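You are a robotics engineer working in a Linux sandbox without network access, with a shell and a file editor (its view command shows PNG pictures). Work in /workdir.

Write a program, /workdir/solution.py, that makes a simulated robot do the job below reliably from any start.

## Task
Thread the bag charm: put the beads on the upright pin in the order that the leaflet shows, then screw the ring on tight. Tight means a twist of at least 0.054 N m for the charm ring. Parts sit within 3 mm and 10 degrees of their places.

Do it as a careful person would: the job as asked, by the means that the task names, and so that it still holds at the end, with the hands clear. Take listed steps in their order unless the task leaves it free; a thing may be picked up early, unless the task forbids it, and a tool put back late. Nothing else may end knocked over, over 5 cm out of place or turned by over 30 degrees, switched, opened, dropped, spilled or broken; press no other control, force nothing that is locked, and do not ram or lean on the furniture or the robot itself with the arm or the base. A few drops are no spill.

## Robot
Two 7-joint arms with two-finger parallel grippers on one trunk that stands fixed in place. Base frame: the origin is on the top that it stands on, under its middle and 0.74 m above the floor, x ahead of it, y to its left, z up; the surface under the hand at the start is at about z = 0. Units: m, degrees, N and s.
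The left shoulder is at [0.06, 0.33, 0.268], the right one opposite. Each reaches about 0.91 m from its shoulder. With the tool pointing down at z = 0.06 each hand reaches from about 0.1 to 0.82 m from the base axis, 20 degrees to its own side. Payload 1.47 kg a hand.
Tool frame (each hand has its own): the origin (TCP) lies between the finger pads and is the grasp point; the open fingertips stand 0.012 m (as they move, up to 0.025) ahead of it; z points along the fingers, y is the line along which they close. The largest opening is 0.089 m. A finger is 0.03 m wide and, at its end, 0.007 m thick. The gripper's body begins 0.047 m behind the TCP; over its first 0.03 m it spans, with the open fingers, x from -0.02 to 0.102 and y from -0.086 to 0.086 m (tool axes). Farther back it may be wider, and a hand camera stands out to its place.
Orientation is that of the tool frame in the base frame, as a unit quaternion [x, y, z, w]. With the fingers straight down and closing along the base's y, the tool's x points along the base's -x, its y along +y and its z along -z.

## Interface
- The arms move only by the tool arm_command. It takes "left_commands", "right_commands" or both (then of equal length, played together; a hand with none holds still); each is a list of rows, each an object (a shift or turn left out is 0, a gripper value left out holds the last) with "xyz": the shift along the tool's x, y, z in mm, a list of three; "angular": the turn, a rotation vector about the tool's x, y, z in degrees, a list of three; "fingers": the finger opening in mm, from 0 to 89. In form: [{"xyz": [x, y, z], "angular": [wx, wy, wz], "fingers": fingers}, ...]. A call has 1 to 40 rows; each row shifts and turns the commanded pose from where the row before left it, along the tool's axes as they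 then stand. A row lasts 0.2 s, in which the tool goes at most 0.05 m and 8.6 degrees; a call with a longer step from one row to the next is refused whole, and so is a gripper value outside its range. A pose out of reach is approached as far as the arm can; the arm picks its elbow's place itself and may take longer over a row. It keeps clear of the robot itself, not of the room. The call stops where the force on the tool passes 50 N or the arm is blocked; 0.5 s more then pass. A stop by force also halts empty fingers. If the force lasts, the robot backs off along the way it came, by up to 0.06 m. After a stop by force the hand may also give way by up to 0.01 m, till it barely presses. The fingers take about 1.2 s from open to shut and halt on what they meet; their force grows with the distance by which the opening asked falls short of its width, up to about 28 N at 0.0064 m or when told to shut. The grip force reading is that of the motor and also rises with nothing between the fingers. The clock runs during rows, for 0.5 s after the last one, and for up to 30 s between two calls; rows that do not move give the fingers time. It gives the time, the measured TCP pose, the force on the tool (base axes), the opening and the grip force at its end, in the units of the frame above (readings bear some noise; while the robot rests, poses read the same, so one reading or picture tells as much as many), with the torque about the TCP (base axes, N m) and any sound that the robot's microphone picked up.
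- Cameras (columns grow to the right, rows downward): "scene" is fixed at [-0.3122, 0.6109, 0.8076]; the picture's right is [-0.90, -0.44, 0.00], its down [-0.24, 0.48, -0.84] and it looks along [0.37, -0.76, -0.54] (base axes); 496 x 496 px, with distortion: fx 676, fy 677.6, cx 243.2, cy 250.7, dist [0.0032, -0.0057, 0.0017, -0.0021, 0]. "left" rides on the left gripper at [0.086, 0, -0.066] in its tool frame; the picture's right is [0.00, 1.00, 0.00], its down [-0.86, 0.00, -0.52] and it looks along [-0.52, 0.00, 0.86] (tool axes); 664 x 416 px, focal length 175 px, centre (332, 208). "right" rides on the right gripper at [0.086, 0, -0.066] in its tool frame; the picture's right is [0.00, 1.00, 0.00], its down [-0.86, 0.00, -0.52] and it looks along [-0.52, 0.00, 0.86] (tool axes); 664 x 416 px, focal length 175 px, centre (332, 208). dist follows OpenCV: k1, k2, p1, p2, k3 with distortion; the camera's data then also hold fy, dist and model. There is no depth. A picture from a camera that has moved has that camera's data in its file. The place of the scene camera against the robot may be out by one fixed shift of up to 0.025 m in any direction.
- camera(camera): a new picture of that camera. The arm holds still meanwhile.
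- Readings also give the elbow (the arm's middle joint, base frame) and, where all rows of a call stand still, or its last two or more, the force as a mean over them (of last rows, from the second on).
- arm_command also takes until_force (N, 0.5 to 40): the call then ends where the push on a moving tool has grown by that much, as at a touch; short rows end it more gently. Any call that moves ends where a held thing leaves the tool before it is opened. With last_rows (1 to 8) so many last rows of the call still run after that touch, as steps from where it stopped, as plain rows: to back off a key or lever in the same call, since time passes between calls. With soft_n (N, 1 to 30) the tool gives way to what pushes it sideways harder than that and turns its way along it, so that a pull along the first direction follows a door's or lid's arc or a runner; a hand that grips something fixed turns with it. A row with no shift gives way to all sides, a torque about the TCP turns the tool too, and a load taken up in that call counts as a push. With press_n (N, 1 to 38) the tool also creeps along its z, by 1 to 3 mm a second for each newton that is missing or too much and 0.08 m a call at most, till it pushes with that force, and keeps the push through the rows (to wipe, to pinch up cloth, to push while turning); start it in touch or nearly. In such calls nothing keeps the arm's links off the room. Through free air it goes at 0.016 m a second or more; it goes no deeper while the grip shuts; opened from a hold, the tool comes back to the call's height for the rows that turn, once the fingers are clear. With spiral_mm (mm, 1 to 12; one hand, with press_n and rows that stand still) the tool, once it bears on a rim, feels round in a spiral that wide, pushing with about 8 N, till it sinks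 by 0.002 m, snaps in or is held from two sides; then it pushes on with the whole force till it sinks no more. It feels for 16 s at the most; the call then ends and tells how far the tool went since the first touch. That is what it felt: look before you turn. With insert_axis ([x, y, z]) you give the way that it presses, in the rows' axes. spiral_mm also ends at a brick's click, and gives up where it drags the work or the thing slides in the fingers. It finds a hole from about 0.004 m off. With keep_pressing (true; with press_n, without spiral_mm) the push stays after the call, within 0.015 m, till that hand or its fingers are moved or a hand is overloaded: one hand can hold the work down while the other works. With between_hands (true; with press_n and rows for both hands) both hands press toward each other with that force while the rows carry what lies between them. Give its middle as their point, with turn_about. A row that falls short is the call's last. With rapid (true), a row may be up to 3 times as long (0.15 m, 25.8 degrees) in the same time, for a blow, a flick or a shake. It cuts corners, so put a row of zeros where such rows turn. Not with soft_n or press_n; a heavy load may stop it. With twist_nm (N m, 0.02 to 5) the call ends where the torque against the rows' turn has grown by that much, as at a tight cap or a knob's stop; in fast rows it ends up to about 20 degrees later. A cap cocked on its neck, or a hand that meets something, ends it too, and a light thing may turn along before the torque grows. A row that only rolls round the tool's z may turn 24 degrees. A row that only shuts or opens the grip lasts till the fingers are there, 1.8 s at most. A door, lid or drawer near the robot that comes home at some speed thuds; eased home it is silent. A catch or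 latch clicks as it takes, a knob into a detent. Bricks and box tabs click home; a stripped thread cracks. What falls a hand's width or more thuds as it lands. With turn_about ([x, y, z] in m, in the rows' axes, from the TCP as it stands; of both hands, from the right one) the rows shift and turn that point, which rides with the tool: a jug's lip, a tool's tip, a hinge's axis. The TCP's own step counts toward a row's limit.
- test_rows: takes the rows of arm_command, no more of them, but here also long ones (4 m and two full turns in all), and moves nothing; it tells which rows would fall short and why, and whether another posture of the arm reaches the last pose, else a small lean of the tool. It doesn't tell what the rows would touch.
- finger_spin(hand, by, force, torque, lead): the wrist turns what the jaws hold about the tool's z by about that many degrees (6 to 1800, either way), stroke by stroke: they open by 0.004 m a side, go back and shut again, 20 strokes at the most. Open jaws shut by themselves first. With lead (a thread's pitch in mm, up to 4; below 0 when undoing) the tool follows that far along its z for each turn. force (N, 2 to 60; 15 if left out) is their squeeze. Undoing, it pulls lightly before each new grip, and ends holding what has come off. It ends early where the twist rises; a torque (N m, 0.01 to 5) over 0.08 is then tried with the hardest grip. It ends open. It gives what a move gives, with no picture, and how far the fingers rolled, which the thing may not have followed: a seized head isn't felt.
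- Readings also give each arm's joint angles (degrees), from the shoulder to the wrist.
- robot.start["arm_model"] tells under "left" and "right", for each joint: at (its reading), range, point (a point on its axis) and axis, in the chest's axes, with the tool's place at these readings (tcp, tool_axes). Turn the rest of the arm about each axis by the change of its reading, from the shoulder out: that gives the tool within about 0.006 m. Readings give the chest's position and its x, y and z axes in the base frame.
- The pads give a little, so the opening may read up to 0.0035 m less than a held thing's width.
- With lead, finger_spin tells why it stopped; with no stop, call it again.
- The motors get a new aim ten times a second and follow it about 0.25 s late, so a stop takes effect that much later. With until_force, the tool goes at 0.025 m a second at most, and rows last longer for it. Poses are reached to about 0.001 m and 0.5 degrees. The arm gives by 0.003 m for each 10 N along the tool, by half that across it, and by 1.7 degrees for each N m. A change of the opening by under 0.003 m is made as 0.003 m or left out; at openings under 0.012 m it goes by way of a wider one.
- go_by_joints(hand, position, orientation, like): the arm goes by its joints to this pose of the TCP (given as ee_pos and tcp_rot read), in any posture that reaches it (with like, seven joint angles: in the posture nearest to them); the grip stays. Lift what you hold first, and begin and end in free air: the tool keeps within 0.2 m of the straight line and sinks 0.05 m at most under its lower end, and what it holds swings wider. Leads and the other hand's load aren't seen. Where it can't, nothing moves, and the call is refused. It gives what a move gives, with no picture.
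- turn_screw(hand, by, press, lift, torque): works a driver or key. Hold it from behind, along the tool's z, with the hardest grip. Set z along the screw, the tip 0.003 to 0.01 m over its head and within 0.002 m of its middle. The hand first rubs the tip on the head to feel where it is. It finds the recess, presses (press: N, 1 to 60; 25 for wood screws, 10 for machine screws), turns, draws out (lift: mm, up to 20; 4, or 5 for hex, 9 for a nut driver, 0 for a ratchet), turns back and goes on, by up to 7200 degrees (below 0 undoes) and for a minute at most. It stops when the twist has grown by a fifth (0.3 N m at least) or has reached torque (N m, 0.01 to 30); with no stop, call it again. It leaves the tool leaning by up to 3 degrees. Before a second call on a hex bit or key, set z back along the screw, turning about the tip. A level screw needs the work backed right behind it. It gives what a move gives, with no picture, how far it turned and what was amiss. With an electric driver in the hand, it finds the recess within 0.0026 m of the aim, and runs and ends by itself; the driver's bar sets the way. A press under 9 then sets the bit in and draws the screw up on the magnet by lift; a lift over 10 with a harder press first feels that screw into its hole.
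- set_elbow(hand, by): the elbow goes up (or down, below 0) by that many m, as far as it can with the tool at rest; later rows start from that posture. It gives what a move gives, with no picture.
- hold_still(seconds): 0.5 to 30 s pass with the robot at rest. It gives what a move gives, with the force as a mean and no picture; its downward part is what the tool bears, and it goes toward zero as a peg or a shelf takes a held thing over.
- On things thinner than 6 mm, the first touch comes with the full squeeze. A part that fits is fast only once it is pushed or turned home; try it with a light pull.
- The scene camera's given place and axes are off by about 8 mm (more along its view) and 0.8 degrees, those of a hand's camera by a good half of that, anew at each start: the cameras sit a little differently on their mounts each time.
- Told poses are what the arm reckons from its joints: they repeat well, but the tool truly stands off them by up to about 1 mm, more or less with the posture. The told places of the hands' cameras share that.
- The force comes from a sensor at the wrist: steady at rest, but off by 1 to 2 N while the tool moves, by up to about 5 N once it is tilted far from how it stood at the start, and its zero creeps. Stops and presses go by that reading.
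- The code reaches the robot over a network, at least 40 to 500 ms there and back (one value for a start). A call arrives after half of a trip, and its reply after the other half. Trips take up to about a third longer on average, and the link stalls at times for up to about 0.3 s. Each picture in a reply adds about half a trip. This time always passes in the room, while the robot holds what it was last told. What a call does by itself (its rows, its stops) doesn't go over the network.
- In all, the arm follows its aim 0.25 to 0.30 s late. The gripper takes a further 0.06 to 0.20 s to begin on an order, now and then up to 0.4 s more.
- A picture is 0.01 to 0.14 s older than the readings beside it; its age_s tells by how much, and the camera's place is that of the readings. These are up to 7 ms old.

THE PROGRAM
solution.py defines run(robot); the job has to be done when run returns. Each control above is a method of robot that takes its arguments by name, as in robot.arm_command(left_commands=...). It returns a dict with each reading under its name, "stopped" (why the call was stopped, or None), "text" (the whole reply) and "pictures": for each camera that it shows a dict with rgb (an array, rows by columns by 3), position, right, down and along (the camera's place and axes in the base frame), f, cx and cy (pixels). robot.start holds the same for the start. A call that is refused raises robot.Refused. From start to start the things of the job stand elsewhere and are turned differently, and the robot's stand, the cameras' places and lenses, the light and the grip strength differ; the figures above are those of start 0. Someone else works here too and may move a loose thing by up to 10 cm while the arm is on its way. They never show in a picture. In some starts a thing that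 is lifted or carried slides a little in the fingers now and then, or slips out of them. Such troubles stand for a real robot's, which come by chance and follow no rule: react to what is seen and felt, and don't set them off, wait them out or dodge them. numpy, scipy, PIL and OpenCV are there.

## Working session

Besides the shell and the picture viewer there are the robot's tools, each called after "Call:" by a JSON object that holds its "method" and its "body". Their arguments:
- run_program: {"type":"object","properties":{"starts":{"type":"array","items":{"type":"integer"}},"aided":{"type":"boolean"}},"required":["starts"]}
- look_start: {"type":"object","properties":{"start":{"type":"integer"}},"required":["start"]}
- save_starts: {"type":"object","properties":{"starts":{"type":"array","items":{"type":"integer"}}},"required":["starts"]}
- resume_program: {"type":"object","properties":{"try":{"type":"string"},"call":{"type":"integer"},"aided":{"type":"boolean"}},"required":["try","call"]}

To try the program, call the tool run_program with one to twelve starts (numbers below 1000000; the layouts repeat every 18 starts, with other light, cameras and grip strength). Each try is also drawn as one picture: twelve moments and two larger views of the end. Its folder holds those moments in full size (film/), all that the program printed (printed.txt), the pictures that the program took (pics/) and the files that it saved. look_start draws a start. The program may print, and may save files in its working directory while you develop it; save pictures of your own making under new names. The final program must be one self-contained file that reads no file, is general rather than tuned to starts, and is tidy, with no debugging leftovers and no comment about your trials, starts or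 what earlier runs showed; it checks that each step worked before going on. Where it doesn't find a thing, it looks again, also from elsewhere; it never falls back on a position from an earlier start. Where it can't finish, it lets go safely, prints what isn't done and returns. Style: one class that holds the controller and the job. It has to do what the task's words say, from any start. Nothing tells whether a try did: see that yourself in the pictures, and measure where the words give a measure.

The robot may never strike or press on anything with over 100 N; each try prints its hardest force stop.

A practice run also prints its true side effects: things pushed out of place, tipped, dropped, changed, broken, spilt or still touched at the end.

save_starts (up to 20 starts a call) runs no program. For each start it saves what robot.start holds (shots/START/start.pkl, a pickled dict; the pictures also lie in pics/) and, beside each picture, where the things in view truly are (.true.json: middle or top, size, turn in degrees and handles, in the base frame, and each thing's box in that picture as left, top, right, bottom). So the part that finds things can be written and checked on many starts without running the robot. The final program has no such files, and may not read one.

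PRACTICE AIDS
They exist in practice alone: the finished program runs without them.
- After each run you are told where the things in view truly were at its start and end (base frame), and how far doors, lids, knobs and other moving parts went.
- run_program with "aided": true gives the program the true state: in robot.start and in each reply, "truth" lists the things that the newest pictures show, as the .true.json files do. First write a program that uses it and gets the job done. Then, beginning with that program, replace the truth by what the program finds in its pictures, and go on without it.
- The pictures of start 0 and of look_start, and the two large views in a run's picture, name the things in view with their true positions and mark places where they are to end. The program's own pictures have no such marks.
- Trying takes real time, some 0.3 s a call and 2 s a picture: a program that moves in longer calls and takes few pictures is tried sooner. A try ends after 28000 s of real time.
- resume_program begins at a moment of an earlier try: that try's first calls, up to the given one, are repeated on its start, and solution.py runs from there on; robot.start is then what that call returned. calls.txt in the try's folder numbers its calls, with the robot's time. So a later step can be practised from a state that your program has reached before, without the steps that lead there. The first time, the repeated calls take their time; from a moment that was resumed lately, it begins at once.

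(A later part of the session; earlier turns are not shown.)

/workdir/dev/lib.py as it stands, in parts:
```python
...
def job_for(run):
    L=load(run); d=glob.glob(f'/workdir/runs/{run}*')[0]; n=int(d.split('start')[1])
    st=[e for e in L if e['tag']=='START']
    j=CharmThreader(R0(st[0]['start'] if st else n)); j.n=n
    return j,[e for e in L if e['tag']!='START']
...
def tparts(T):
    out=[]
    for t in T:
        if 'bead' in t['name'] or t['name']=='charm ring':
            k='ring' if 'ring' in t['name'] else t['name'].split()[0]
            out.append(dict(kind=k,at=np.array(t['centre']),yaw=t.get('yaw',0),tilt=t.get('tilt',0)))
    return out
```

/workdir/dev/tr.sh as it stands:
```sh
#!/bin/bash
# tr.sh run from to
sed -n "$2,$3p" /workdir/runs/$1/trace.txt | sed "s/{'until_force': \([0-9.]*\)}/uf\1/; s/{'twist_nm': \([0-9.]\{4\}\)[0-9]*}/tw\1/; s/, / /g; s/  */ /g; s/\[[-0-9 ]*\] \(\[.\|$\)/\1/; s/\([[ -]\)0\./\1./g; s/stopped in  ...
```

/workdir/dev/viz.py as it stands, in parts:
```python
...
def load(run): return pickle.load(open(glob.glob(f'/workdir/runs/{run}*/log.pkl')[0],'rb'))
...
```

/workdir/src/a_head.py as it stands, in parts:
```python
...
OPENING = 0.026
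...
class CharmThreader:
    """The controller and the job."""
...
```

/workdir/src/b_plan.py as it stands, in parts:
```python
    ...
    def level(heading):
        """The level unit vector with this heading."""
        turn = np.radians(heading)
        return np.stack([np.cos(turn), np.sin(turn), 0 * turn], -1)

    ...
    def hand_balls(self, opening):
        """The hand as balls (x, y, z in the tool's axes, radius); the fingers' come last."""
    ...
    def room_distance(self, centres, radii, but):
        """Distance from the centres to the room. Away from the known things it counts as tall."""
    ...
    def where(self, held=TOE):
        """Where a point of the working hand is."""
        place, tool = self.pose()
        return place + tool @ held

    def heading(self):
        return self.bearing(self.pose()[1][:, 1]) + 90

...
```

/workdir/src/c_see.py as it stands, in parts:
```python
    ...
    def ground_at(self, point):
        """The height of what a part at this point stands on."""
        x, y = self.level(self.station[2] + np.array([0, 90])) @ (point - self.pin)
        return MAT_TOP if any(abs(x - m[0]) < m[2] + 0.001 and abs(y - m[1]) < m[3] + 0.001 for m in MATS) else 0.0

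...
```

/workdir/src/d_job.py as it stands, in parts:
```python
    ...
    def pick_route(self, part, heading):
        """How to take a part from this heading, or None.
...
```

Call:
{"method": "run_program", "body": {"starts": [11,14,2,4,6,7], "aided": true}}

```text
start 11: the program ran to its end; ended at 632 s after 292 calls; force stops 0; side effects: none; picture: runs/020_start11/film.png
truly, at the start (base frame, m): gold flat bead middle [0.198, -0.157, 0.01], turned -74.0 degrees; teal round bead middle [0.113, -0.396, 0.013], turned -88.0 degrees; white round bead middle [0.14, -0.14, 0.013], turned -99.0 degrees; pink square bead middle [0.206, -0.44, 0.013], turned -90.0 degrees; purple round bead middle [0.104, -0.202, 0.013], turned -88.0 degrees; white round bead middle [0.153, -0.378, 0.013], turned -96.0 degrees; red round bead middle [0.188, -0.193, 0.013], turned -92.0 degrees; gold flat bead middle [0.114, -0.431, 0.01], turned -106.0 degrees; charm ring middle [0.206, -0.399, 0.022], turned -101.0 degrees; bag charm leaflet middle [0.383, -0.237, 0.133], turned -106.0 degrees; pink gift box right front ear middle [0.047, -0.776, 0.002], turned to -0.0 degrees (shut 90.0, open 0.0); powder compact middle [0.086, -0.62, 0.009], turned -90.0 degrees; pink gift box wall top middle [0.156, -0.743, 0.002], turned to -0.0 degrees (shut 90.0, open 0.0); pink gift box inner wall middle [0.156, -0.713, 0.002], turned to -0.0 degrees (shut 90.0, open 0.0); pink gift box front wall middle [0.156, -0.774, 0.002], turned to -0.0 degrees (shut 90.0, open 0.0); pink gift box right side middle [0.047, -0.868, 0.002], turned to -0.0 degrees (shut 90.0, open 0.0)
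truly, at the end (base frame, m): gold flat bead middle [0.117, -0.218, 0.004], turned -103.0 degrees; teal round bead middle [0.177, -0.29, 0.048], turned 22.0 degrees; white round bead middle [0.176, -0.29, 0.062], turned -16.0 degrees; pink square bead middle [0.176, -0.29, 0.076], turned 90.0 degrees; purple round bead middle [0.176, -0.29, 0.089], turned -108.0 degrees; white round bead middle [0.151, -0.377, 0.013], turned -97.0 degrees; red round bead middle [0.188, -0.193, 0.013], turned -92.0 degrees; gold flat bead middle [0.176, -0.29, 0.037], turned 88.0 degrees; charm ring middle [0.206, -0.399, 0.022], turned -101.0 degrees; charm pin middle [0.176, -0.29, 0.073], turned -90.0 degrees; bag charm leaflet middle [0.383, -0.237, 0.133], turned -106.0 degrees; black round bead middle [0.156, -0.19, 0.013], turned -90.0 degrees; yellow square bead middle [0.156, -0.44, 0.013], turned -90.0 degrees; mascara carton middle [0.206, -0.62, 0.009], turned -87.0 degrees; powder compact middle [0.086, -0.62, 0.009], turned -90.0 degrees; pink gift box left front ear middle [0.265, -0.776, 0.002], turned to -0.0 degrees (shut 90.0, open 0.0)
truly, parts that move: pink gift box right front ear turns from 90 (shut) to 0 (open) degrees: -0 at the start, -0 to -0 on the way, -0 at the end; pink gift box wall top turns from 90 (shut) to 0 (open) degrees: -0 at the start, -0 to -0 on the way, -0 at the end; pink gift box inner wall turns from 90 (shut) to 0 (open) degrees: -0 at the start, -0 to -0 on the way, -0 at the end; pink gift box front wall turns from 90 (shut) to 0 (open) degrees: -0 at the start, -0 to -0 on the way, -0 at the end; pink gift box right side turns from 90 (shut) to 0 (open) degrees: -0 at the start, -0 to -0 on the way, -0 at the end; pink gift box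 left front ear turns from 90 (shut) to 0 (open) degrees: -0 at the start, -0 to -0 on the way, -0 at the end; pink gift box left side turns from 90 (shut) to 0 (open) degrees: -0 at the start, -0 to -0 on the way, -0 at the end
3 looks True 11 parts
gold l 0 FAIL w0.0; gold r 1 ; teal r 1 ; [nopick white TRIED moved 0] [nopick white  moved 0] white r 1 ; pink r 1 ; purple l 1 ; [nopick white TRIED moved 0] [nopick white TRIED moved 0] [nopick white TRIED moved 0] [nopick white TRIED moved 0] [nopick white TRIED moved 0] [nopick white TRIED moved 0] [nopick white TRIED moved 0] [nopick white TRIED moved 0] [nopick white TRIED moved 0] [nopick white TRIED moved 0] [nopick white TRIED moved 0] [nopick white TRIED moved 0] (kind)
    ~~~~~~~~~~~^^^^^^
  File "solution.py", line 1205, in put_on
    raise RuntimeError(f"the {kind} part could not be put on the pin")
RuntimeError: the white part could not be put on the pin

start 14: the program ran to its end; ended at 468 s after 222 calls; force stops 0; side effects: none; picture: runs/020_start14/film.png
truly, at the start (base frame, m): gold flat bead middle [0.2, -0.156, 0.01], turned -78.0 degrees; teal round bead middle [0.114, -0.395, 0.013], turned -99.0 degrees; white round bead middle [0.13, -0.154, 0.013], turned -123.0 degrees; pink square bead middle [0.205, -0.45, 0.013], turned -82.0 degrees; purple round bead middle [0.097, -0.188, 0.013], turned -91.0 degrees; white round bead middle [0.157, -0.39, 0.013], turned -86.0 degrees; red round bead middle [0.201, -0.197, 0.013], turned -78.0 degrees; charm ring middle [0.19, -0.384, 0.022], turned -100.0 degrees; bag charm leaflet middle [0.392, -0.224, 0.133], turned -81.0 degrees; pink gift box right front ear middle [0.047, -0.776, 0.002], turned to -0.0 degrees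 (shut 90.0, open 0.0); powder compact middle [0.086, -0.62, 0.009], turned -90.0 degrees; pink gift box wall top middle [0.156, -0.743, 0.002], turned to -0.0 degrees (shut 90.0, open 0.0); pink gift box inner wall middle [0.156, -0.713, 0.002], turned to -0.0 degrees (shut 90.0, open 0.0); pink gift box front wall middle [0.156, -0.774, 0.002], turned to -0.0 degrees (shut 90.0, open 0.0); pink gift box right side middle [0.047, -0.868, 0.002], turned to -0.0 degrees (shut 90.0, open 0.0); mascara carton middle [0.206, -0.62, 0.009], turned -87.0 degrees
truly, at the end (base frame, m): purple round bead middle [0.176, -0.29, 0.089], turned -20.0 degrees; white round bead middle [0.156, -0.391, 0.013], turned -67.0 degrees; red round bead middle [0.201, -0.197, 0.013], turned -78.0 degrees; gold flat bead middle [0.126, -0.446, 0.01], turned -108.0 degrees; charm ring middle [0.19, -0.384, 0.022], turned -100.0 degrees; charm pin middle [0.176, -0.29, 0.073], turned -90.0 degrees; black round bead middle [0.156, -0.19, 0.013], turned -90.0 degrees; bag charm leaflet middle [0.392, -0.224, 0.133], turned -81.0 degrees; yellow square bead middle [0.156, -0.44, 0.013], turned -90.0 degrees; mascara carton middle [0.206, -0.62, 0.009], turned -87.0 degrees; powder compact middle [0.086, -0.62, 0.009], turned -90.0 degrees; pink gift box left front ear middle [0.265, -0.776, 0.002], turned to -0.0 degrees (shut 90.0, open 0.0); nail buffer block middle [0.002, 0.12, 0.045], turned -90.0 degrees; gift box leaflet middle [0.475, -0.91, 0.133], turned -90.0 degrees; pink gift box inner wall middle [0.156, -0.713, 0.002], turned to -0.0 degrees (shut 90.0, open 0.0); pink gift box wall top middle [0.156, -0.743, 0.002], turned to -0.0 degrees (shut 90.0, open 0.0)
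truly, parts that move: pink gift box right front ear turns from 90 (shut) to 0 (open) degrees: -0 at the start, -0 to -0 on the way, -0 at the end; pink gift box wall top turns from 90 (shut) to 0 (open) degrees: -0 at the start, -0 to -0 on the way, -0 at the end; pink gift box inner wall turns from 90 (shut) to 0 (open) degrees: -0 at the start, -0 to -0 on the way, -0 at the end; pink gift box front wall turns from 90 (shut) to 0 (open) degrees: -0 at the start, -0 to -0 on the way, -0 at the end; pink gift box right side turns from 90 (shut) to 0 (open) degrees: -0 at the start, -0 to -0 on the way, -0 at the end; pink gift box left front ear turns from 90 (shut) to 0 (open) degrees: -0 at the start, -0 to -0 on the way, -0 at the end; pink gift box left side turns from 90 (shut) to 0 (open) degrees: -0 at the start, -0 to -0 on the way, -0 at the end
3 looks True 11 parts
gold l 1 ; teal r 1 ; white l 1 ; [nopick pink  moved 1] pink r 1 ; purple l 1 ; [nopick white TRIED moved 0] [nopick white TRIED moved 0] [nopick white TRIED moved 0] [nopick white TRIED moved 0] [nopick white TRIED moved 0] [nopick white TRIED moved 0] [nopick white TRIED moved 0] [nopick white TRIED moved 0] [nopick white TRIED moved 0] [nopick white TRIED moved 0] [nopick white TRIED moved 0] [nopick white TRIED moved 0] (kind)
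    ~~~~~~~~~~~^^^^^^
  File "solution.py", line 1205, in put_on
    raise RuntimeError(f"the {kind} part could not be put on the pin")
RuntimeError: the white part could not be put on the pin

start 2: the program ran to its end; ended at 675 s after 326 calls; force stops 0; side effects: none; picture: runs/020_start2/film.png
truly, at the start (base frame, m): gold flat bead middle [0.196, -0.136, 0.01], turned -89.0 degrees; teal round bead middle [0.121, -0.396, 0.013], turned -89.0 degrees; white round bead middle [0.115, -0.149, 0.013], turned -91.0 degrees; pink square bead middle [0.186, -0.448, 0.013], turned -89.0 degrees; purple round bead middle [0.115, -0.197, 0.013], turned -73.0 degrees; white round bead middle [0.159, -0.402, 0.013], turned -92.0 degrees; red round bead middle [0.187, -0.191, 0.013], turned -87.0 degrees; gold flat bead middle [0.099, -0.435, 0.01], turned -95.0 degrees; charm ring middle [0.199, -0.382, 0.022], turned -63.0 degrees; bag charm leaflet middle [0.404, -0.262, 0.133], turned -77.0 degrees; pink gift box right front ear middle [0.047, -0.776, 0.002], turned to -0.0 degrees (shut 90.0, open 0.0); powder compact middle [0.086, -0.62, 0.009], turned -90.0 degrees; pink gift box wall top middle [0.156, -0.743, 0.002], turned to -0.0 degrees (shut 90.0, open 0.0); pink gift box inner wall middle [0.156, -0.713, 0.002], turned to -0.0 degrees (shut 90.0, open 0.0); pink gift box front wall middle [0.156, -0.774, 0.002], turned to -0.0 degrees (shut 90.0, open 0.0); pink gift box right side middle [0.047, -0.868, 0.002], turned to -0.0 degrees (shut 90.0, open 0.0)
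truly, at the end (base frame, m): gold flat bead middle [0.175, -0.289, 0.037], turned 170.0 degrees; teal round bead middle [0.176, -0.29, 0.056], turned -68.0 degrees; white round bead middle [0.176, -0.29, 0.07], turned -101.0 degrees; pink square bead middle [0.175, -0.29, 0.083], turned 0.0 degrees; purple round bead middle [0.176, -0.289, 0.097], turned -12.0 degrees; white round bead middle [0.176, -0.289, 0.111], turned -57.0 degrees; red round bead middle [0.176, -0.289, 0.125], turned -95.0 degrees; gold flat bead middle [0.176, -0.29, 0.045], turned -74.0 degrees; charm ring middle [0.199, -0.382, 0.022], turned -63.0 degrees; powder compact middle [0.086, -0.62, 0.009], turned -90.0 degrees; nail buffer block middle [0.002, 0.12, 0.045], turned -90.0 degrees; yellow square bead middle [0.156, -0.44, 0.013], turned -90.0 degrees; pink polish bottle middle [0.002, 0.19, 0.035], turned -90.0 degrees; black round bead middle [0.156, -0.19, 0.013], turned -90.0 degrees; pink gift box right front ear middle [0.047, -0.776, 0.002], turned to -0.0 degrees (shut 90.0, open 0.0); bag charm leaflet middle [0.404, -0.262, 0.133], turned -77.0 degrees
truly, parts that move: pink gift box right front ear turns from 90 (shut) to 0 (open) degrees: -0 at the start, -0 to -0 on the way, -0 at the end; pink gift box wall top turns from 90 (shut) to 0 (open) degrees: -0 at the start, -0 to -0 on the way, -0 at the end; pink gift box inner wall turns from 90 (shut) to 0 (open) degrees: -0 at the start, -0 to -0 on the way, -0 at the end; pink gift box front wall turns from 90 (shut) to 0 (open) degrees: -0 at the start, -0 to -0 on the way, -0 at the end; pink gift box right side turns from 90 (shut) to 0 (open) degrees: -0 at the start, -0 to -0 on the way, -0 at the end; pink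 gift box left front ear turns from 90 (shut) to 0 (open) degrees: -0 at the start, -0 to -0 on the way, -0 at the end
3 looks True 11 parts
[nopick gold  moved 2] gold r 1 FAIL w0.0; gold r 1 ; teal r 1 ; white r 1 ; pink r 1 ; purple l 1 ; white r 1 ; red r 1 ;                                         ~~~~~~~~~~~~~~^^^^^^
  File "solution.py", line 917, in choose
    raise RuntimeError(f"no {kind} part is to be seen")
RuntimeError: no gold part is to be seen

start 4: the program ran to its end; ended at 1040 s after 419 calls; force stops 0; side effects: none; picture: runs/020_start4/film.png
truly, at the start (base frame, m): gold flat bead middle [0.203, -0.149, 0.01], turned -84.0 degrees; teal round bead middle [0.096, -0.419, 0.013], turned -66.0 degrees; white round bead middle [0.135, -0.132, 0.013], turned -80.0 degrees; pink square bead middle [0.186, -0.454, 0.013], turned -89.0 degrees; purple round bead middle [0.093, -0.183, 0.013], turned -100.0 degrees; white round bead middle [0.145, -0.405, 0.013], turned -76.0 degrees; red round bead middle [0.201, -0.198, 0.013], turned -111.0 degrees; gold flat bead middle [0.113, -0.453, 0.01], turned -85.0 degrees; charm ring middle [0.21, -0.405, 0.022], turned -103.0 degrees; bag charm leaflet middle [0.352, -0.212, 0.133], turned -89.0 degrees; pink gift box right front ear middle [0.047, -0.776, 0.002], turned to -0.0 degrees (shut 90.0, open 0.0); powder compact middle [0.086, -0.62, 0.009], turned -90.0 degrees; pink gift box wall top middle [0.156, -0.743, 0.002], turned to -0.0 degrees (shut 90.0, open 0.0); pink gift box inner wall middle [0.156, -0.713, 0.002], turned to -0.0 degrees (shut 90.0, open 0.0); pink gift box front wall middle [0.156, -0.774, 0.002], turned to -0.0 degrees (shut 90.0, open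 0.0); pink gift box right side middle [0.047, -0.868, 0.002], turned to -0.0 degrees (shut 90.0, open 0.0)
truly, at the end (base frame, m): teal round bead middle [0.176, -0.289, 0.048], turned -41.0 degrees; white round bead middle [0.176, -0.289, 0.062], turned -100.0 degrees; pink square bead middle [0.176, -0.29, 0.075], turned 89.0 degrees; purple round bead middle [0.177, -0.29, 0.089], turned -37.0 degrees; white round bead middle [0.176, -0.29, 0.103], turned -48.0 degrees; red round bead middle [0.176, -0.289, 0.117], turned -117.0 degrees; gold flat bead middle [0.176, -0.289, 0.128], turned -82.0 degrees; charm ring middle [0.176, -0.29, 0.15], turned 82.0 degrees; charm pin middle [0.176, -0.29, 0.073], turned -91.0 degrees; bag charm leaflet middle [0.352, -0.212, 0.133], turned -89.0 degrees; yellow square bead middle [0.156, -0.44, 0.013], turned -90.0 degrees; mascara carton middle [0.206, -0.62, 0.009], turned -87.0 degrees; powder compact middle [0.086, -0.62, 0.009], turned -90.0 degrees
truly, parts that move: pink gift box right front ear turns from 90 (shut) to 0 (open) degrees: -0 at the start, -0 to -0 on the way, -0 at the end; pink gift box wall top turns from 90 (shut) to 0 (open) degrees: -0 at the start, -0 to -0 on the way, -0 at the end; pink gift box inner wall turns from 90 (shut) to 0 (open) degrees: -0 at the start, -0 to -0 on the way, -0 at the end; pink gift box front wall turns from 90 (shut) to 0 (open) degrees: -0 at the start, -0 to -0 on the way, -0 at the end; pink gift box right side turns from 90 (shut) to 0 (open) degrees: -0 at the start, -0 to -0 on the way, -0 at the end; pink gift box left front ear turns from 90 (shut) to 0 (open) degrees: -0 at the start, -0 to -0 on the way, -0 at the end; pink gift box left side turns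 from 90 (shut) to 0 (open) degrees: -0 at the start, -0 to -0 on the way, -0 at the end
3 looks True 11 parts
gold l 1 ; teal r 1 ; white r 1 ; pink r 1 ; purple l 1 ; white r 1 ; red l 1 ; gold r 1 ; ring r 1 ; s17:0.07 s18:0.16 DONE 1039.2

start 6: the program ran to its end; ended at 1056 s after 460 calls; force stops 0; side effects: none; picture: runs/020_start6/film.png
truly, at the start (base frame, m): gold flat bead middle [0.19, -0.141, 0.01], turned -55.0 degrees; teal round bead middle [0.12, -0.415, 0.013], turned -101.0 degrees; white round bead middle [0.13, -0.128, 0.013], turned -92.0 degrees; pink square bead middle [0.191, -0.43, 0.013], turned -93.0 degrees; purple round bead middle [0.111, -0.17, 0.013], turned -96.0 degrees; white round bead middle [0.156, -0.39, 0.013], turned -90.0 degrees; red round bead middle [0.206, -0.19, 0.013], turned -90.0 degrees; gold flat bead middle [0.126, -0.452, 0.01], turned -92.0 degrees; charm ring middle [0.197, -0.393, 0.022], turned -99.0 degrees; pink gift box right front ear middle [0.047, -0.776, 0.002], turned to -0.0 degrees (shut 90.0, open 0.0); pink gift box wall top middle [0.156, -0.743, 0.002], turned to -0.0 degrees (shut 90.0, open 0.0); pink gift box inner wall middle [0.156, -0.713, 0.002], turned to -0.0 degrees (shut 90.0, open 0.0); powder compact middle [0.086, -0.62, 0.009], turned -90.0 degrees; pink gift box front wall middle [0.156, -0.774, 0.002], turned to -0.0 degrees (shut 90.0, open 0.0); bag charm leaflet middle [0.382, -0.234, 0.133], turned -106.0 degrees; pink gift box right side middle [0.047, -0.868, 0.002], turned to -0.0 degrees (shut 90.0, open 0.0)
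truly, at the end (base frame, m): gold flat bead middle [0.175, -0.29, 0.037], turned -82.0 degrees; teal round bead middle [0.176, -0.29, 0.048], turned 14.0 degrees; white round bead middle [0.176, -0.289, 0.062], turned -58.0 degrees; pink square bead middle [0.176, -0.289, 0.075], turned 89.0 degrees; purple round bead middle [0.177, -0.29, 0.089], turned -83.0 degrees; white round bead middle [0.177, -0.29, 0.103], turned 97.0 degrees; red round bead middle [0.176, -0.29, 0.117], turned -93.0 degrees; gold flat bead middle [0.176, -0.29, 0.128], turned 141.0 degrees; charm ring middle [0.176, -0.29, 0.15], turned 94.0 degrees; charm pin middle [0.176, -0.29, 0.073], turned -91.0 degrees; black round bead middle [0.156, -0.19, 0.013], turned -90.0 degrees; bag charm leaflet middle [0.382, -0.234, 0.133], turned -106.0 degrees; yellow square bead middle [0.156, -0.44, 0.013], turned -90.0 degrees; mascara carton middle [0.206, -0.62, 0.009], turned -87.0 degrees; powder compact middle [0.086, -0.62, 0.009], turned -90.0 degrees
truly, parts that move: pink gift box right front ear turns from 90 (shut) to 0 (open) degrees: -0 at the start, -0 to -0 on the way, -0 at the end; pink gift box wall top turns from 90 (shut) to 0 (open) degrees: -0 at the start, -0 to -0 on the way, -0 at the end; pink gift box inner wall turns from 90 (shut) to 0 (open) degrees: -0 at the start, -0 to -0 on the way, -0 at the end; pink gift box front wall turns from 90 (shut) to 0 (open) degrees: -0 at the start, -0 to -0 on the way, -0 at the end; pink gift box right side turns from 90 (shut) to 0 (open) degrees: -0 at the start, -0 to -0 on the way, -0 at the end; pink gift box left front ear turns from 90 (shut) to 0 (open) degrees: -0 at the start, -0 to -0 on the way, -0 at the end
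3 looks True 11 parts
[nopick gold TRIED moved 1] [nopick gold  moved 0] gold l 1 ; teal r 1 ; white r 1 ; pink r 1 ; purple l 1 ; white r 1 FAIL w15.5; white r 1 ; red r 1 ; gold r 1 ; ring r 1 ; s16:0.07 s17:0.09 s18:0.21 DONE 1055.3

start 7: the program ran to its end; ended at 2193 s after 1305 calls; force stops 0; side effects: none; picture: runs/020_start7/film.png
truly, at the start (base frame, m): gold flat bead middle [0.191, -0.138, 0.01], turned -89.0 degrees; teal round bead middle [0.124, -0.398, 0.013], turned -85.0 degrees; white round bead middle [0.116, -0.154, 0.013], turned -85.0 degrees; pink square bead middle [0.215, -0.44, 0.013], turned -78.0 degrees; purple round bead middle [0.116, -0.193, 0.013], turned -95.0 degrees; white round bead middle [0.161, -0.38, 0.013], turned -99.0 degrees; red round bead middle [0.191, -0.189, 0.013], turned -90.0 degrees; gold flat bead middle [0.112, -0.434, 0.01], turned -114.0 degrees; charm ring middle [0.199, -0.381, 0.022], turned -79.0 degrees; pink gift box right front ear middle [0.047, -0.776, 0.002], turned to -0.0 degrees (shut 90.0, open 0.0); bag charm leaflet middle [0.351, -0.198, 0.133], turned -86.0 degrees; powder compact middle [0.086, -0.62, 0.009], turned -90.0 degrees; pink gift box wall top middle [0.156, -0.743, 0.002], turned to -0.0 degrees (shut 90.0, open 0.0); pink gift box inner wall middle [0.156, -0.713, 0.002], turned to -0.0 degrees (shut 90.0, open 0.0); pink gift box front wall middle [0.156, -0.774, 0.002], turned to -0.0 degrees (shut 90.0, open 0.0); pink gift box right side middle [0.047, -0.868, 0.002], turned to -0.0 degrees (shut 90.0, open 0.0)
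truly, at the end (base frame, m): gold flat bead middle [0.202, -0.185, 0.013], turned 36.0 degrees; teal round bead middle [0.176, -0.29, 0.048], turned -86.0 degrees; white round bead middle [0.165, -0.173, 0.013], turned -55.0 degrees; pink square bead middle [0.176, -0.29, 0.076], turned 91.0 degrees; purple round bead middle [0.176, -0.29, 0.089], turned -54.0 degrees; white round bead middle [0.175, -0.29, 0.062], turned -160.0 degrees; red round bead middle [0.192, -0.196, 0.013], turned -89.0 degrees; gold flat bead middle [0.176, -0.291, 0.037], turned -13.0 degrees; charm ring middle [0.199, -0.381, 0.022], turned -79.0 degrees; black round bead middle [0.155, -0.19, 0.013], turned -94.0 degrees; bag charm leaflet middle [0.351, -0.198, 0.133], turned -86.0 degrees; charm pin middle [0.176, -0.29, 0.073], turned -90.0 degrees; yellow square bead middle [0.156, -0.44, 0.013], turned -90.0 degrees; nail buffer block middle [0.002, 0.12, 0.045], turned -90.0 degrees; pink polish bottle middle [0.002, 0.19, 0.035], turned -90.0 degrees
truly, parts that move: pink gift box right front ear turns from 90 (shut) to 0 (open) degrees: -0 at the start, -0 to -0 on the way, -0 at the end; pink gift box wall top turns from 90 (shut) to 0 (open) degrees: -0 at the start, -0 to -0 on the way, -0 at the end; pink gift box inner wall turns from 90 (shut) to 0 (open) degrees: -0 at the start, -0 to -0 on the way, -0 at the end; pink gift box front wall turns from 90 (shut) to 0 (open) degrees: -0 at the start, -0 to -0 on the way, -0 at the end; pink gift box right side turns from 90 (shut) to 0 (open) degrees: -0 at the start, -0 to -0 on the way, -0 at the end; pink gift box left front ear turns from 90 (shut) to 0 (open) degrees: -0 at the start, -0 to -0 on the way, -0 at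 the end; pink gift box left side turns from 90 (shut) to 0 (open) degrees: -0 at the start, -0 to -0 on the way, -0 at the end
4 looks True 11 parts
[nopick gold TRIED moved 2] [nopick gold TRIED moved 1] [nopick gold  moved 0] gold r 1 ; [nopick teal  moved 2] [slid -3.7] teal r 1 ; [nopick white TRIED moved 0] [nopick white  moved 0] [nopick white TRIED moved 0] [nopick white  moved 13] white r 7 FAIL w15.7; white r 7 FAIL w15.7; white r 7 FAIL w15.7; white r 7 FAIL w15.7; white r 6 ; [nopick pink  moved 1] [nopick pink TRIED moved 1] [nopick pink TRIED moved 2] pink r 1 ; purple l 1 ; [search white 4] white r 7 FAIL w15.7; white r 7 FAIL w14.7; white r 7 FAIL w14.7; [nopick white  moved 0] white l 7 FAIL w15.2; white l 7 FAIL w15.2; white l 7 FAIL w15.2; white l 7 FAIL w16.0; white l 7 FAIL w16.0; white l 7 FAIL w16.0; [nopick white TRIED moved 0] white l 0 FAIL w0.0; [search white 1] [nopick white TRIED moved 1] [nopick white TRIED moved 1] [nopick white TRIED moved 5] white l 7 FAIL w15.7; white l 7 FAIL w15.7; white l 7 FAIL w15.7; white l 7 FAIL w16.0; white l 7 FAIL w16.0; white l 7 FAIL w16.0; white l 7 FAIL w15.2; white l 7 FAIL w15.2; white l 7 FAIL w15.2; (kind)
    ~~~~~~~~~~~^^^^^^
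  File "solution.py", line 1205, in put_on
    raise RuntimeError(f"the {kind} part could not be put on the pin")
RuntimeError: the white part could not be put on the pin
```

```bash
cd /workdir && echo "-- 11 gold"; n=$(grep -n "== gold" runs/020_start11/trace.txt | sed -n 1p | cut -d: -f1); dev/tr.sh 020_start11 $((n+10)) $((n+32)) 220 | grep -v "plans\|^ T"; echo "-- 11 white"; n=$(grep -n "== white" runs/020_start11/trace.txt | sed -n 4p | cut -d: -f1); dev/tr.sh 020_start11 $n $((n+6)) 200; echo "-- 2 gold";  n=$(grep -n "SIGHT" runs/020_start2/trace.txt | sed -n 1p | cut -d: -f1); dev/tr.sh 020_start2 $((n-16)) $((n+14)) 220 | grep -v "plans\|go_"
```

```text
-- 11 gold
 arm l n1 26.0 t44 [.2269 -.1182 .0782] F [.1 .4 .4] Tz .04 w .026 
 arm l n3 t46 [.2143 -.1343 .0562] F [.1 .5 .6] Tz .02 w .026 
 arm l n11 uf4 t49 [.2021 -.1528 .0363] F [.1 .3 .6] Tz .02 w .026 
 arm l n14 uf3 t50 [.2023 -.1524 .0346] F [-.3 .6 1.0] Tz .06 w .026 ["TOUCH@4
 arm l n5 t52 [.2017 -.1521 .0369] F [.1 .5 .3] Tz .03 w .026 
 arm l n1 0 t54 [.2015 -.1524 .036] F [.2 .5 .3] Tz .03 w .0141 
 arm l n7 t56 [.2012 -.1523 .0657] F [.1 .4 .0] Tz .03 w .0141 
 arm l n5 t58 [.2174 -.1283 .0943] F [.1 .5 -.1] Tz .03 w .0141 
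 arm l n7 t61 [.2174 -.1288 .2174] F [.2 .5 .1] Tz .02 w .0141 
 go_ l n0 t62 [.2358 -.2577 .2182] F [.0 .6 .2] Tz .05 w .0141 
GO left {'heading': 600.161 'cost': .0} 2.3s
 arm l n5 t64 [.2355 -.2572 .1372] F [.2 .4 .3] Tz .02 w .0141 
 LOOK 4 sight gold
 arm l n4 t67 [.1751 -.2227 .1387] F [.0 .4 .1] Tz .04 w .0141 
 LOOK 5 sight gold
SIGHT [-1.304 -1.3312 . ] [.0011 . .0011] [ .1716 -.2285 .1093]
 arm l n3 t69 [.1753 -.2218 .1876] F [-.1 .4 .1] Tz .04 w .0 ['heard: thud' 'stopped in row 3 (left hand): the held thing left the tool
-- 11 white
== white
 CHOSE [ .1531 -.3772 .006 ] 0 {'white': 66.6}
 plans left []
 plans right []
GO left None .0s
 plans left [(2.09 [66 19 10 138 -16 -21 5] 3)]
 plans right [(1.12 [-70 -19 -38 155 6 82 -158] 2)]
-- 2 gold
 arm r n11 uf4 t66 [.2012 -.1418 .0354] F [1.0 -.7 -.3] Tz .0 w .0265 
 arm r n14 uf3 t68 [.2015 -.1419 .0344] F [.9 -1.0 .1] Tz -.01 w .0265 ["TOUCH@3
 arm r n5 t70 [.2019 -.1404 .0357] F [.9 -.9 -.5] Tz -.01 w .0265 
 arm r n4 t71 [.2012 -.1421 .0363] F [1.0 -.8 -.5] Tz -.01 w .0265 
 arm r n4 t73 [.202 -.1405 .036] F [1.1 -.5 -.4] Tz .02 w .0265 
 arm r n1 0 t74 [.2021 -.1405 .0361] F [1.2 -.6 .0] Tz .0 w .014 
 arm r n6 t76 [.2025 -.1405 .0659] F [1.4 -.9 -.6] Tz .02 w .014 
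 arm r n6 t79 [.2233 -.1588 .0942] F [1.2 -.7 -.4] Tz .01 w .014 
 arm r n7 t82 [.2233 -.159 .2174] F [1.1 -.8 -.6] Tz .0 w .014 
GO right {'heading': 499.863 'cost': .0} 2.7s
 arm r n4 t86 [.1968 -.3511 .1379] F [.9 -.6 -.3] Tz .01 w .014 
 LOOK 5 sight gold
 arm r n4 t88 [.2423 -.2968 .1376] F [.7 -.7 -.7] Tz -.02 w .014 
 LOOK 6 sight gold
SIGHT [ .7585 -2.7878 . ] [.1417 .0008 .1421] [ .2369 -.2924 .1082]
 T gold flat bead [.237 -.292 .112] -89.0 0
 T gold flat bead [.099 -.435 .01] -95.0 0
 T charm pin [.176 -.29 .073] -90.0 0
 arm r n3 t90 [.2417 -.2966 .1886] F [1.2 -.5 -.5] Tz .02 w .014 
 arm r n4 t92 [.1816 -.2941 .1835] F [.9 -.8 -.6] Tz -.02 w .014 
 arm r n7 t94 [.1818 -.2941 .1748] F [1.1 -.9 -.5] Tz -.01 w .014 
 arm r n15 uf3 t98 [.1819 -.2944 .1598] F [1.0 -.9 -.3] Tz -.01 w .014 
 arm r n19 uf2.5 t102 [.172 -.2855 .1598] F [1.1 -.9 -.4] Tz -.01 w .0 ['heard: thud' 'stopped in row 19 (right hand): the held thing left the tool
 arm r n38 uf2.5 t105 [.1767 -.2896 .16] F [.7 -.5 -.1] Tz .0 w .0 ["TOUCH@12
 arm r n4 t107 [.174 -.2877 .1599] F [1.1 -1.0 -.5] Tz -.01 w .0 
 arm r n3 t108 [.1739 -.2876 .2182] F [1.0 -.6 -.7] Tz .01 w .0 
 arm r n1 26.0 t110 [.174 -.2876 .2181] F [1.0 -.7 -.6] Tz .0 w .026 
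== gold
 CHOSE [ .0956 -.4341 .006 ] 0 {'gold': 2.2}
```

```bash
cd /workdir && n=$(grep -n "== gold" runs/020_start7/trace.txt | sed -n 1p | cut -d: -f1); dev/tr.sh 020_start7 $n $((n+52)) 200 | grep -v "plans\|go_\|parts"; python dev/evalparts.py 020_start7 | head -11
```

```text
== gold
 CHOSE [ .1934 -.1374 .006 ] 0 {'gold': 3.3}
GO left {'heading': 245.0 'opening': .026 'ahead': .0 'lift': .002 'cost': 3.364} 4.7s
 arm l n1 26.0 t50 [.2139 -.0928 .2175] F [.1 -.9 .8] Tz -.04 w .0259 
 arm l n7 t53 [.2132 -.093 .0783] F [-.4 -1.3 1.0] Tz -.02 w .0259 
 LOOK 4 pick gold
 T gold flat bead [.191 -.138 .01] -89.0 0
 T gold flat bead [.112 -.434 .01] -114.0 0
 arm l n1 26.0 t55 [.214 -.0925 .0778] F [.2 -.8 .5] Tz -.05 w .0259 
 arm l n3 t56 [.203 -.1129 .0571] F [.0 -.9 .8] Tz -.03 w .0259 
 arm l n10 uf4 t59 [.1957 -.1289 .0392] F [-.7 -2.2 .9] Tz -.07 w .0256 ["TOUCH@10
 arm l n7 t61 [.1964 -.1282 .0691] F [.3 -.8 .6] Tz -.07 w .0259 
 arm l n5 t62 [.2086 -.1021 .0968] F [.3 -.9 .7] Tz -.06 w .0259 
 arm l n7 t64 [.2084 -.1016 .2184] F [.4 -.8 .9] Tz -.06 w .0259 
== gold
 CHOSE [ .1916 -.1378 .006 ] 0 {'gold': 23.0}
GO right {'heading': 120.0 'opening': .026 'ahead': .0 'lift': .002 'cost': 2.568} 6.4s
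 arm r n1 26.0 t73 [.2167 -.1811 .2179] F [-.6 1.9 .6] Tz .0 w .0256 
 arm r n8 t76 [.2157 -.1789 .0782] F [-.5 1.9 .9] Tz .03 w .0256 
 LOOK 5 pick gold
 T gold flat bead [.191 -.138 .01] -89.0 0
 T gold flat bead [.112 -.434 .01] -114.0 0
 arm r n1 26.0 t78 [.2158 -.1789 .0783] F [-.6 2.0 .8] Tz .02 w .0256 
 arm r n3 t79 [.2047 -.1615 .0557] F [-.9 1.9 .6] Tz -.02 w .0256 
 arm r n10 uf4 t82 [.1952 -.1432 .037] F [-.5 1.5 .6] Tz -.01 w .0256 
 arm r n14 uf3 t84 [.1949 -.1434 .0346] F [-.2 1.9 .9] Tz .02 w .0256 ["TOUCH@4
 arm r n5 t85 [.1943 -.1424 .0365] F [-.6 1.8 .6] Tz -.01 w .0256 
 arm r n4 t87 [.1954 -.1426 .0355] F [-.6 1.9 .5] Tz .02 w .0256 
 arm r n4 t88 [.1943 -.1434 .037] F [-.7 1.9 .6] Tz .02 w .0256 
 arm r n1 0 t90 [.1943 -.1434 .037] F [-.5 1.6 .7] Tz .01 w .0131 
 arm r n7 t92 [.1943 -.1431 .0662] F [-.5 2.0 .6] Tz .03 w .0131 
 arm r n5 t94 [.2086 -.1676 .0945] F [-.6 2.0 .2] Tz .01 w .0064 
 arm r n7 t94 [.2086 -.1675 .0944] F [-.4 2.1 .4] Tz .04 w .0 ['stopped in row 1 (right hand): the held thing left the tool
== gold
 CHOSE [ .1912 -.1371 .006 ] 0 {'gold': 52.5}
range 0.25 {'miss black': 1, 'miss gold': 2}
  gold   n  4 like 0.88/0.94 ahead 0.9±1.0 left -0.6±0.6 max 2.4 yaw 0/0
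  ring   n  8 like 0.97/0.98 ahead 0.6±0.3 left -0.9±0.2 max 1.4 yaw 1/1
  pink   n  6 like 0.93/0.96 ahead 0.7±0.4 left -0.6±0.4 max 1.7 yaw 2/3
  yellow n  7 like 1.00/1.01 ahead 1.0±0.1 left -1.3±0.3 max 1.9 yaw 0/5
  teal   n  3 like 0.98/0.98 ahead 0.8±0.2 left -1.1±0.1 max 1.6 yaw 0/0
  white  n 17 like 0.88/0.93 ahead 0.9±0.7 left -0.5±0.8 max 2.7 yaw 0/0
  purple n  6 like 0.96/0.97 ahead 0.4±0.9 left -0.9±0.5 max 1.7 yaw 0/0
  red    n  4 like 0.97/0.97 ahead 0.8±0.4 left -0.2±1.2 max 2.7 yaw 0/0
  black  n  5 like 0.85/0.92 ahead 0.0±0.8 left -1.5±1.3 max 3.3 yaw 0/0
range 0.42 {'FP black': 2, 'miss black': 1}
```

```bash
cd /workdir && cat > dev/why.py <<'E'
exec(open('/workdir/dev/lib.py').read())
def scene(j,e):
    j.now.update(e['now']); j.hand=e['hand']; j.station=e['station']; j.leaflet=e['leaflet']; j.stack_top=e['stack']
    j.parts=[dict(kind=t['kind'],yaw=t['yaw'],at=np.r_[t['at'][:2],j.ground_at(t['at'])],tried=[]) for t in tparts(e['truth']) if t['at'][2]<0.03]
if __name__=='__main__':
  j,L=job_for(sys.argv[1]); scene(j,L[int(sys.argv[2])])
  part=min(j.parts,key=lambda p:np.linalg.norm(p['at'][:2]-[float(sys.argv[3]),float(sys.argv[4])]))
  balls=j.hand_balls(OPENING)
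  for h in range(60,260,10):
    r=j.pick_route(part,h)
    if not r: print(h,None); continue
    g=np.array([j.room_distance(p+balls[:,:3]@t.T,balls[:,3],part)-balls[:,3] for p,t in r['poses']]); i,k=np.unravel_index(g.argmin(),g.shape)
    p,t=r['poses'][i]; print(h,'cost %.1f open %.0f gap %.1f pose %d'%(r['cost'],r['opening']*1e3,g.min()*1e3,i),balls[k],p+balls[k,:3]@t.T)
E
python dev/why.py 020_start11 -1 0.153 -0.378; n=$(grep -n "== white" runs/020_start7/trace.txt | sed -n 1p | cut -d: -f1); dev/tr.sh 020_start7 $n $((n+72)) 200 | grep -v "plans\|go_\|parts\|n1 26" | sed 's/F \[.*\] Tz [-.0-9]* //'
```

```text
60 None
70 None
80 None
90 None
100 None
110 None
120 None
130 None
140 cost 0.4 open 72 gap -14.3 pose 1 [ 0.     0.    -0.108  0.06 ] [ 0.247 -0.458  0.154]
150 cost 0.4 open 62 gap -20.5 pose 1 [ 0.     0.    -0.108  0.06 ] [ 0.26  -0.44   0.154]
160 cost 0.8 open 83 gap -29.4 pose 1 [-0.045  0.    -0.125  0.022] [ 0.31  -0.435  0.134]
170 None
180 None
190 None
200 None
210 None
220 None
230 None
240 None
250 None
== white
 CHOSE [ .1158 -.1524 .006 ] 0 {'white': 59.6}
GO right {'heading': 150.0 'opening': .026 'ahead': .0 'lift': .002 'cost': .066} 2.0s
 arm r n7 t253 [.159 -.1771 .079] w .0259 
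 LOOK 14 pick white
 T white round bead [.116 -.154 .013] -85.0 0
 T white round bead [.147 -.381 .014] 1.0 43
 arm r n3 t256 [.1401 -.1661 .0563] w .0259 
 arm r n10 uf4 t258 [.1206 -.1559 .0355] w .0259 
 arm r n14 uf3 t260 [.121 -.1559 .0345] w .0264 ["TOUCH@4
 arm r n5 t262 [.1215 -.1552 .0355] w .0259 
 arm r n4 t263 [.1211 -.1555 .0364] w .0259 
 arm r n1 0 t265 [.1207 -.1559 .0366] w .0157 
 arm r n6 t266 [.1205 -.1564 .0657] w .0 ['stopped in row 6 (right hand): the held thing left the tool
 arm r n6 t268 [.145 -.1707 .0939] w .0 
 arm r n7 t270 [.1452 -.1706 .2182] w .0 
== white
 CHOSE [ .1155 -.1523 .006 ] 0 {'white': 88.4}
GO right {'heading': 255.0 'opening': .026 'ahead': .0 'lift': .002 'cost': .295} 5.2s
 arm r n7 t280 [.128 -.1055 .0788] w .0259 
 LOOK 15 pick white
 T white round bead [.143 -.184 .014] 169.0 116
 T white round bead [.147 -.381 .014] 1.0 43
 arm r n7 t283 [.1282 -.1052 .2181] w .0259 
== white
 CHOSE [ .1405 -.185 .006 ] 0 {'white': 24.0}
GO right None 2.5s
GO left {'cost': .828} 15.0s
 LOOK 16 look_at white
 T white round bead [.143 -.184 .014] 169.0 116
 T white round bead [.147 -.381 .014] 1.0 43
== white
 CHOSE [ .1611 -.3786 .006 ] 0 {'white': 76.4}
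GO right {'heading': 75.0 'opening': .026 'ahead': .001 'lift': .001 'cost': .496} 5.3s
 arm r n8 t312 [.1479 -.4268 .0773] w .0259 
 LOOK 17 pick white
 T white round bead [.143 -.184 .014] 169.0 116
 T white round bead [.147 -.381 .014] 1.0 43
 arm r n8 t315 [.1475 -.4275 .2181] w .0259 
== white
 CHOSE [ .1483 -.3808 .006 ] 0 {'white': 106.5}
```

```bash
cd /workdir && cat > dev/inhand.py <<'E'
exec(open('/workdir/dev/lib.py').read())
for run in sys.argv[1:]:
    L=load(run)[1:]; j=CharmThreader.__new__(CharmThreader); o=[]; last=None
    for i,e in enumerate(L[:int(60)]):
        if not e['tag'].startswith('sight '): last=None; continue
        j.now=e['now']; j.hand=e['hand']; kind=e['tag'].split()[1]
        t=min([t for t in tparts(e['truth']) if t['kind']==kind],key=lambda t:np.linalg.norm(t['at']-j.where()),default=None)
        if not t: continue
        d=(t['at']-j.where())*1e3; x=np.array([d@j.level(j.heading()),d[2],t['tilt']/5])
        if last is None or np.abs(x-last).max()>1.5: o.append('%s%.0f,%.0f%s'%(kind[:2]+' ' if last is None else '->',x[0],x[1],' t%d'%t['tilt'] if t['tilt']>2 else ''))
        last=x
    print(run,' | '.join(o))
E
python dev/inhand.py 020_start{7,11,2,6,4,14} 019_start{3,13}; grep -c "held thing left" runs/0{18,19,20}*/trace.txt | tr '\n' ' '; n=$(grep -n "== gold" runs/020_start6/trace.txt | sed -n 1p | cut -d: -f1); dev/tr.sh 020_start6 $n $((n+34)) 200 | grep -v "plans\|go_\|parts\|n1 26"| sed 's/F \[.*\] Tz [-.0-9]* //';  n=$(grep -n "== pink" runs/020_start7/trace.txt | sed -n 2p | cut -d: -f1); dev/tr.sh 020_start7 $n $((n+40)) 200 | grep -v "plans\|go_\|parts\|n1 26"| sed 's/F \[.*\] Tz [-.0-9]* //'
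```

```text
020_start7 go -2,2 | te -4,3 | wh -1,6 t45 | wh -0,6 t42 | pi 0,4 | pu 1,5 | wh -2,6 t115 | ->-2,7 t118 | wh -0,5 t90 | wh -0,5 t90
020_start11 go -1,3 | go 1,1 | te 5,6 | wh -1,5 | pi -1,5 | pu -1,3
020_start2 go -0,2 | go 0,2 | te 3,6 | wh 0,5 | pi 1,4 | pu 1,5 | ->-1,5 | wh 1,6 | re 1,6
020_start6 go -0,2 | te 0,6 | wh -0,6 | pi 0,4 | pu -0,6 | wh 0,5 | re 1,5 | go 0,2 | ri 0,15
020_start4 go -1,2 | te 1,5 | wh 0,4 | pi 0,3 | pu -0,5 | wh 1,5 | re -0,5 | go 0,3 | ri -0,15
020_start14 go 0,1 | te 6,7 | wh -0,6 | pi -0,4 | pu 0,5
019_start3 go 1,2 | te 0,6 | wh -2,5 | pi -1,4 | pu -1,5 | wh -2,4 | re -1,5 | go -0,1 | ri -1,15
019_start13 go -0,3 | te -2,4 | wh -1,5 | pi 0,4 | pu 1,5 | wh -0,5 | re -0,5 | go 0,2 | ri 0,14
runs/018_start0/trace.txt:0 runs/018_start3/trace.txt:0 runs/019_start11/trace.txt:0 runs/019_start13/trace.txt:0 runs/019_start14/trace.txt:0 runs/019_start3/trace.txt:0 runs/020_start11/trace.txt:1 runs/020_start14/trace.txt:0 runs/020_start2/trace.txt:1 runs/020_start4/trace.txt:0 runs/020_start6/trace.txt:0 runs/020_start7/trace.txt:3 == gold
 CHOSE [ .1899 -.1419 .006 ] 0 {'gold': 2.4}
GO left {'heading': 225.0 'opening': .026 'ahead': .0 'lift': .002 'cost': .013} 4.6s
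 arm l n7 t39 [.2241 -.1069 .0782] w .026 
 LOOK 3 pick gold
 T gold flat bead [.19 -.141 .01] -55.0 0
 T gold flat bead [.126 -.452 .01] -92.0 0
 arm l n3 t42 [.209 -.1215 .0562] w .026 
 arm l n10 uf4 t45 [.1938 -.1367 .0347] w .026 
 arm l n14 uf3 t47 [.1948 -.1367 .0347] w .026 ["TOUCH@3
 arm l n5 t48 [.1938 -.1368 .0356] w .026 
 arm l n1 0 t50 [.1939 -.1369 .0358] w .0 
 arm l n7 t54 [.194 -.1369 .0658] w .026 
 arm l n6 t56 [.214 -.1164 .094] w .026 
 arm l n7 t58 [.2137 -.1166 .2194] w .026 
== gold
 CHOSE [ .1894 -.1415 .006 ] 0 {'gold': 27.4}
GO left {'heading': 210.0 'opening': .026 'ahead': .0 'lift': .002 'cost': .004} 1.9s
 arm l n7 t64 [.2311 -.1163 .0775] w .026 
 LOOK 4 pick gold
 T gold flat bead [.162 -.151 .01] -56.0 0
 T gold flat bead [.126 -.452 .01] -92.0 0
 arm l n8 t67 [.2311 -.1169 .219] w .026 
== pink
 CHOSE [ .2157 -.4401 .006 ] 10 {'pink': 68.0}
GO right {'heading': 25.0 'opening': .026 'ahead': .0 'lift': .002 'cost': 2.513} 1.6s
 arm r n7 t666 [.1714 -.4608 .0781] w .0264 
 LOOK 31 pick pink
 T pink square bead [.215 -.44 .013] -78.0 0
 arm r n3 t670 [.1895 -.4528 .0566] w .0264 
 arm r n11 uf4 t672 [.1914 -.4515 .0542] w .0264 
 arm r n7 t673 [.1914 -.4515 .0542] w .0264 ["right hand out of reach approached as far as the arm can: row 1 (row 1: the arm would meet the robot's body; short by .004 m and .0
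 arm r n5 t675 [.1666 -.463 .0826] w .0264 
 arm r n7 t677 [.1665 -.4631 .2183] w .0264 
== pink
 CHOSE [ .2152 -.4404 .006 ] 10 {'pink': 97.3}
GO right {'heading': 105.0 'opening': .026 'ahead': .0 'lift': .002 'cost': 3.56} 3.2s
 arm r n7 t684 [.2271 -.489 .0778] w .0264 
 LOOK 32 pick pink
 T pink square bead [.215 -.44 .013] -78.0 0
 arm r n3 t688 [.2227 -.4658 .0567] w .0264 
 arm r n11 uf4 t690 [.217 -.4447 .035] w .0264 
 arm r n14 uf3 t692 [.2168 -.4447 .0346] w .0264 ["TOUCH@2
 arm r n5 t693 [.2169 -.4449 .0362] w .0264 
 arm r n1 0 t699 [.2152 -.4455 .0361] w .0152 
 arm r n7 t703 [.2173 -.445 .0657] w .0256 
 arm r n5 t705 [.225 -.472 .094] w .0256 
 arm r n7 t707 [.2241 -.4715 .2184] w .0256 
== pink
 CHOSE [ .2152 -.4385 .006 ] 15 {'pink': 126.4}
```

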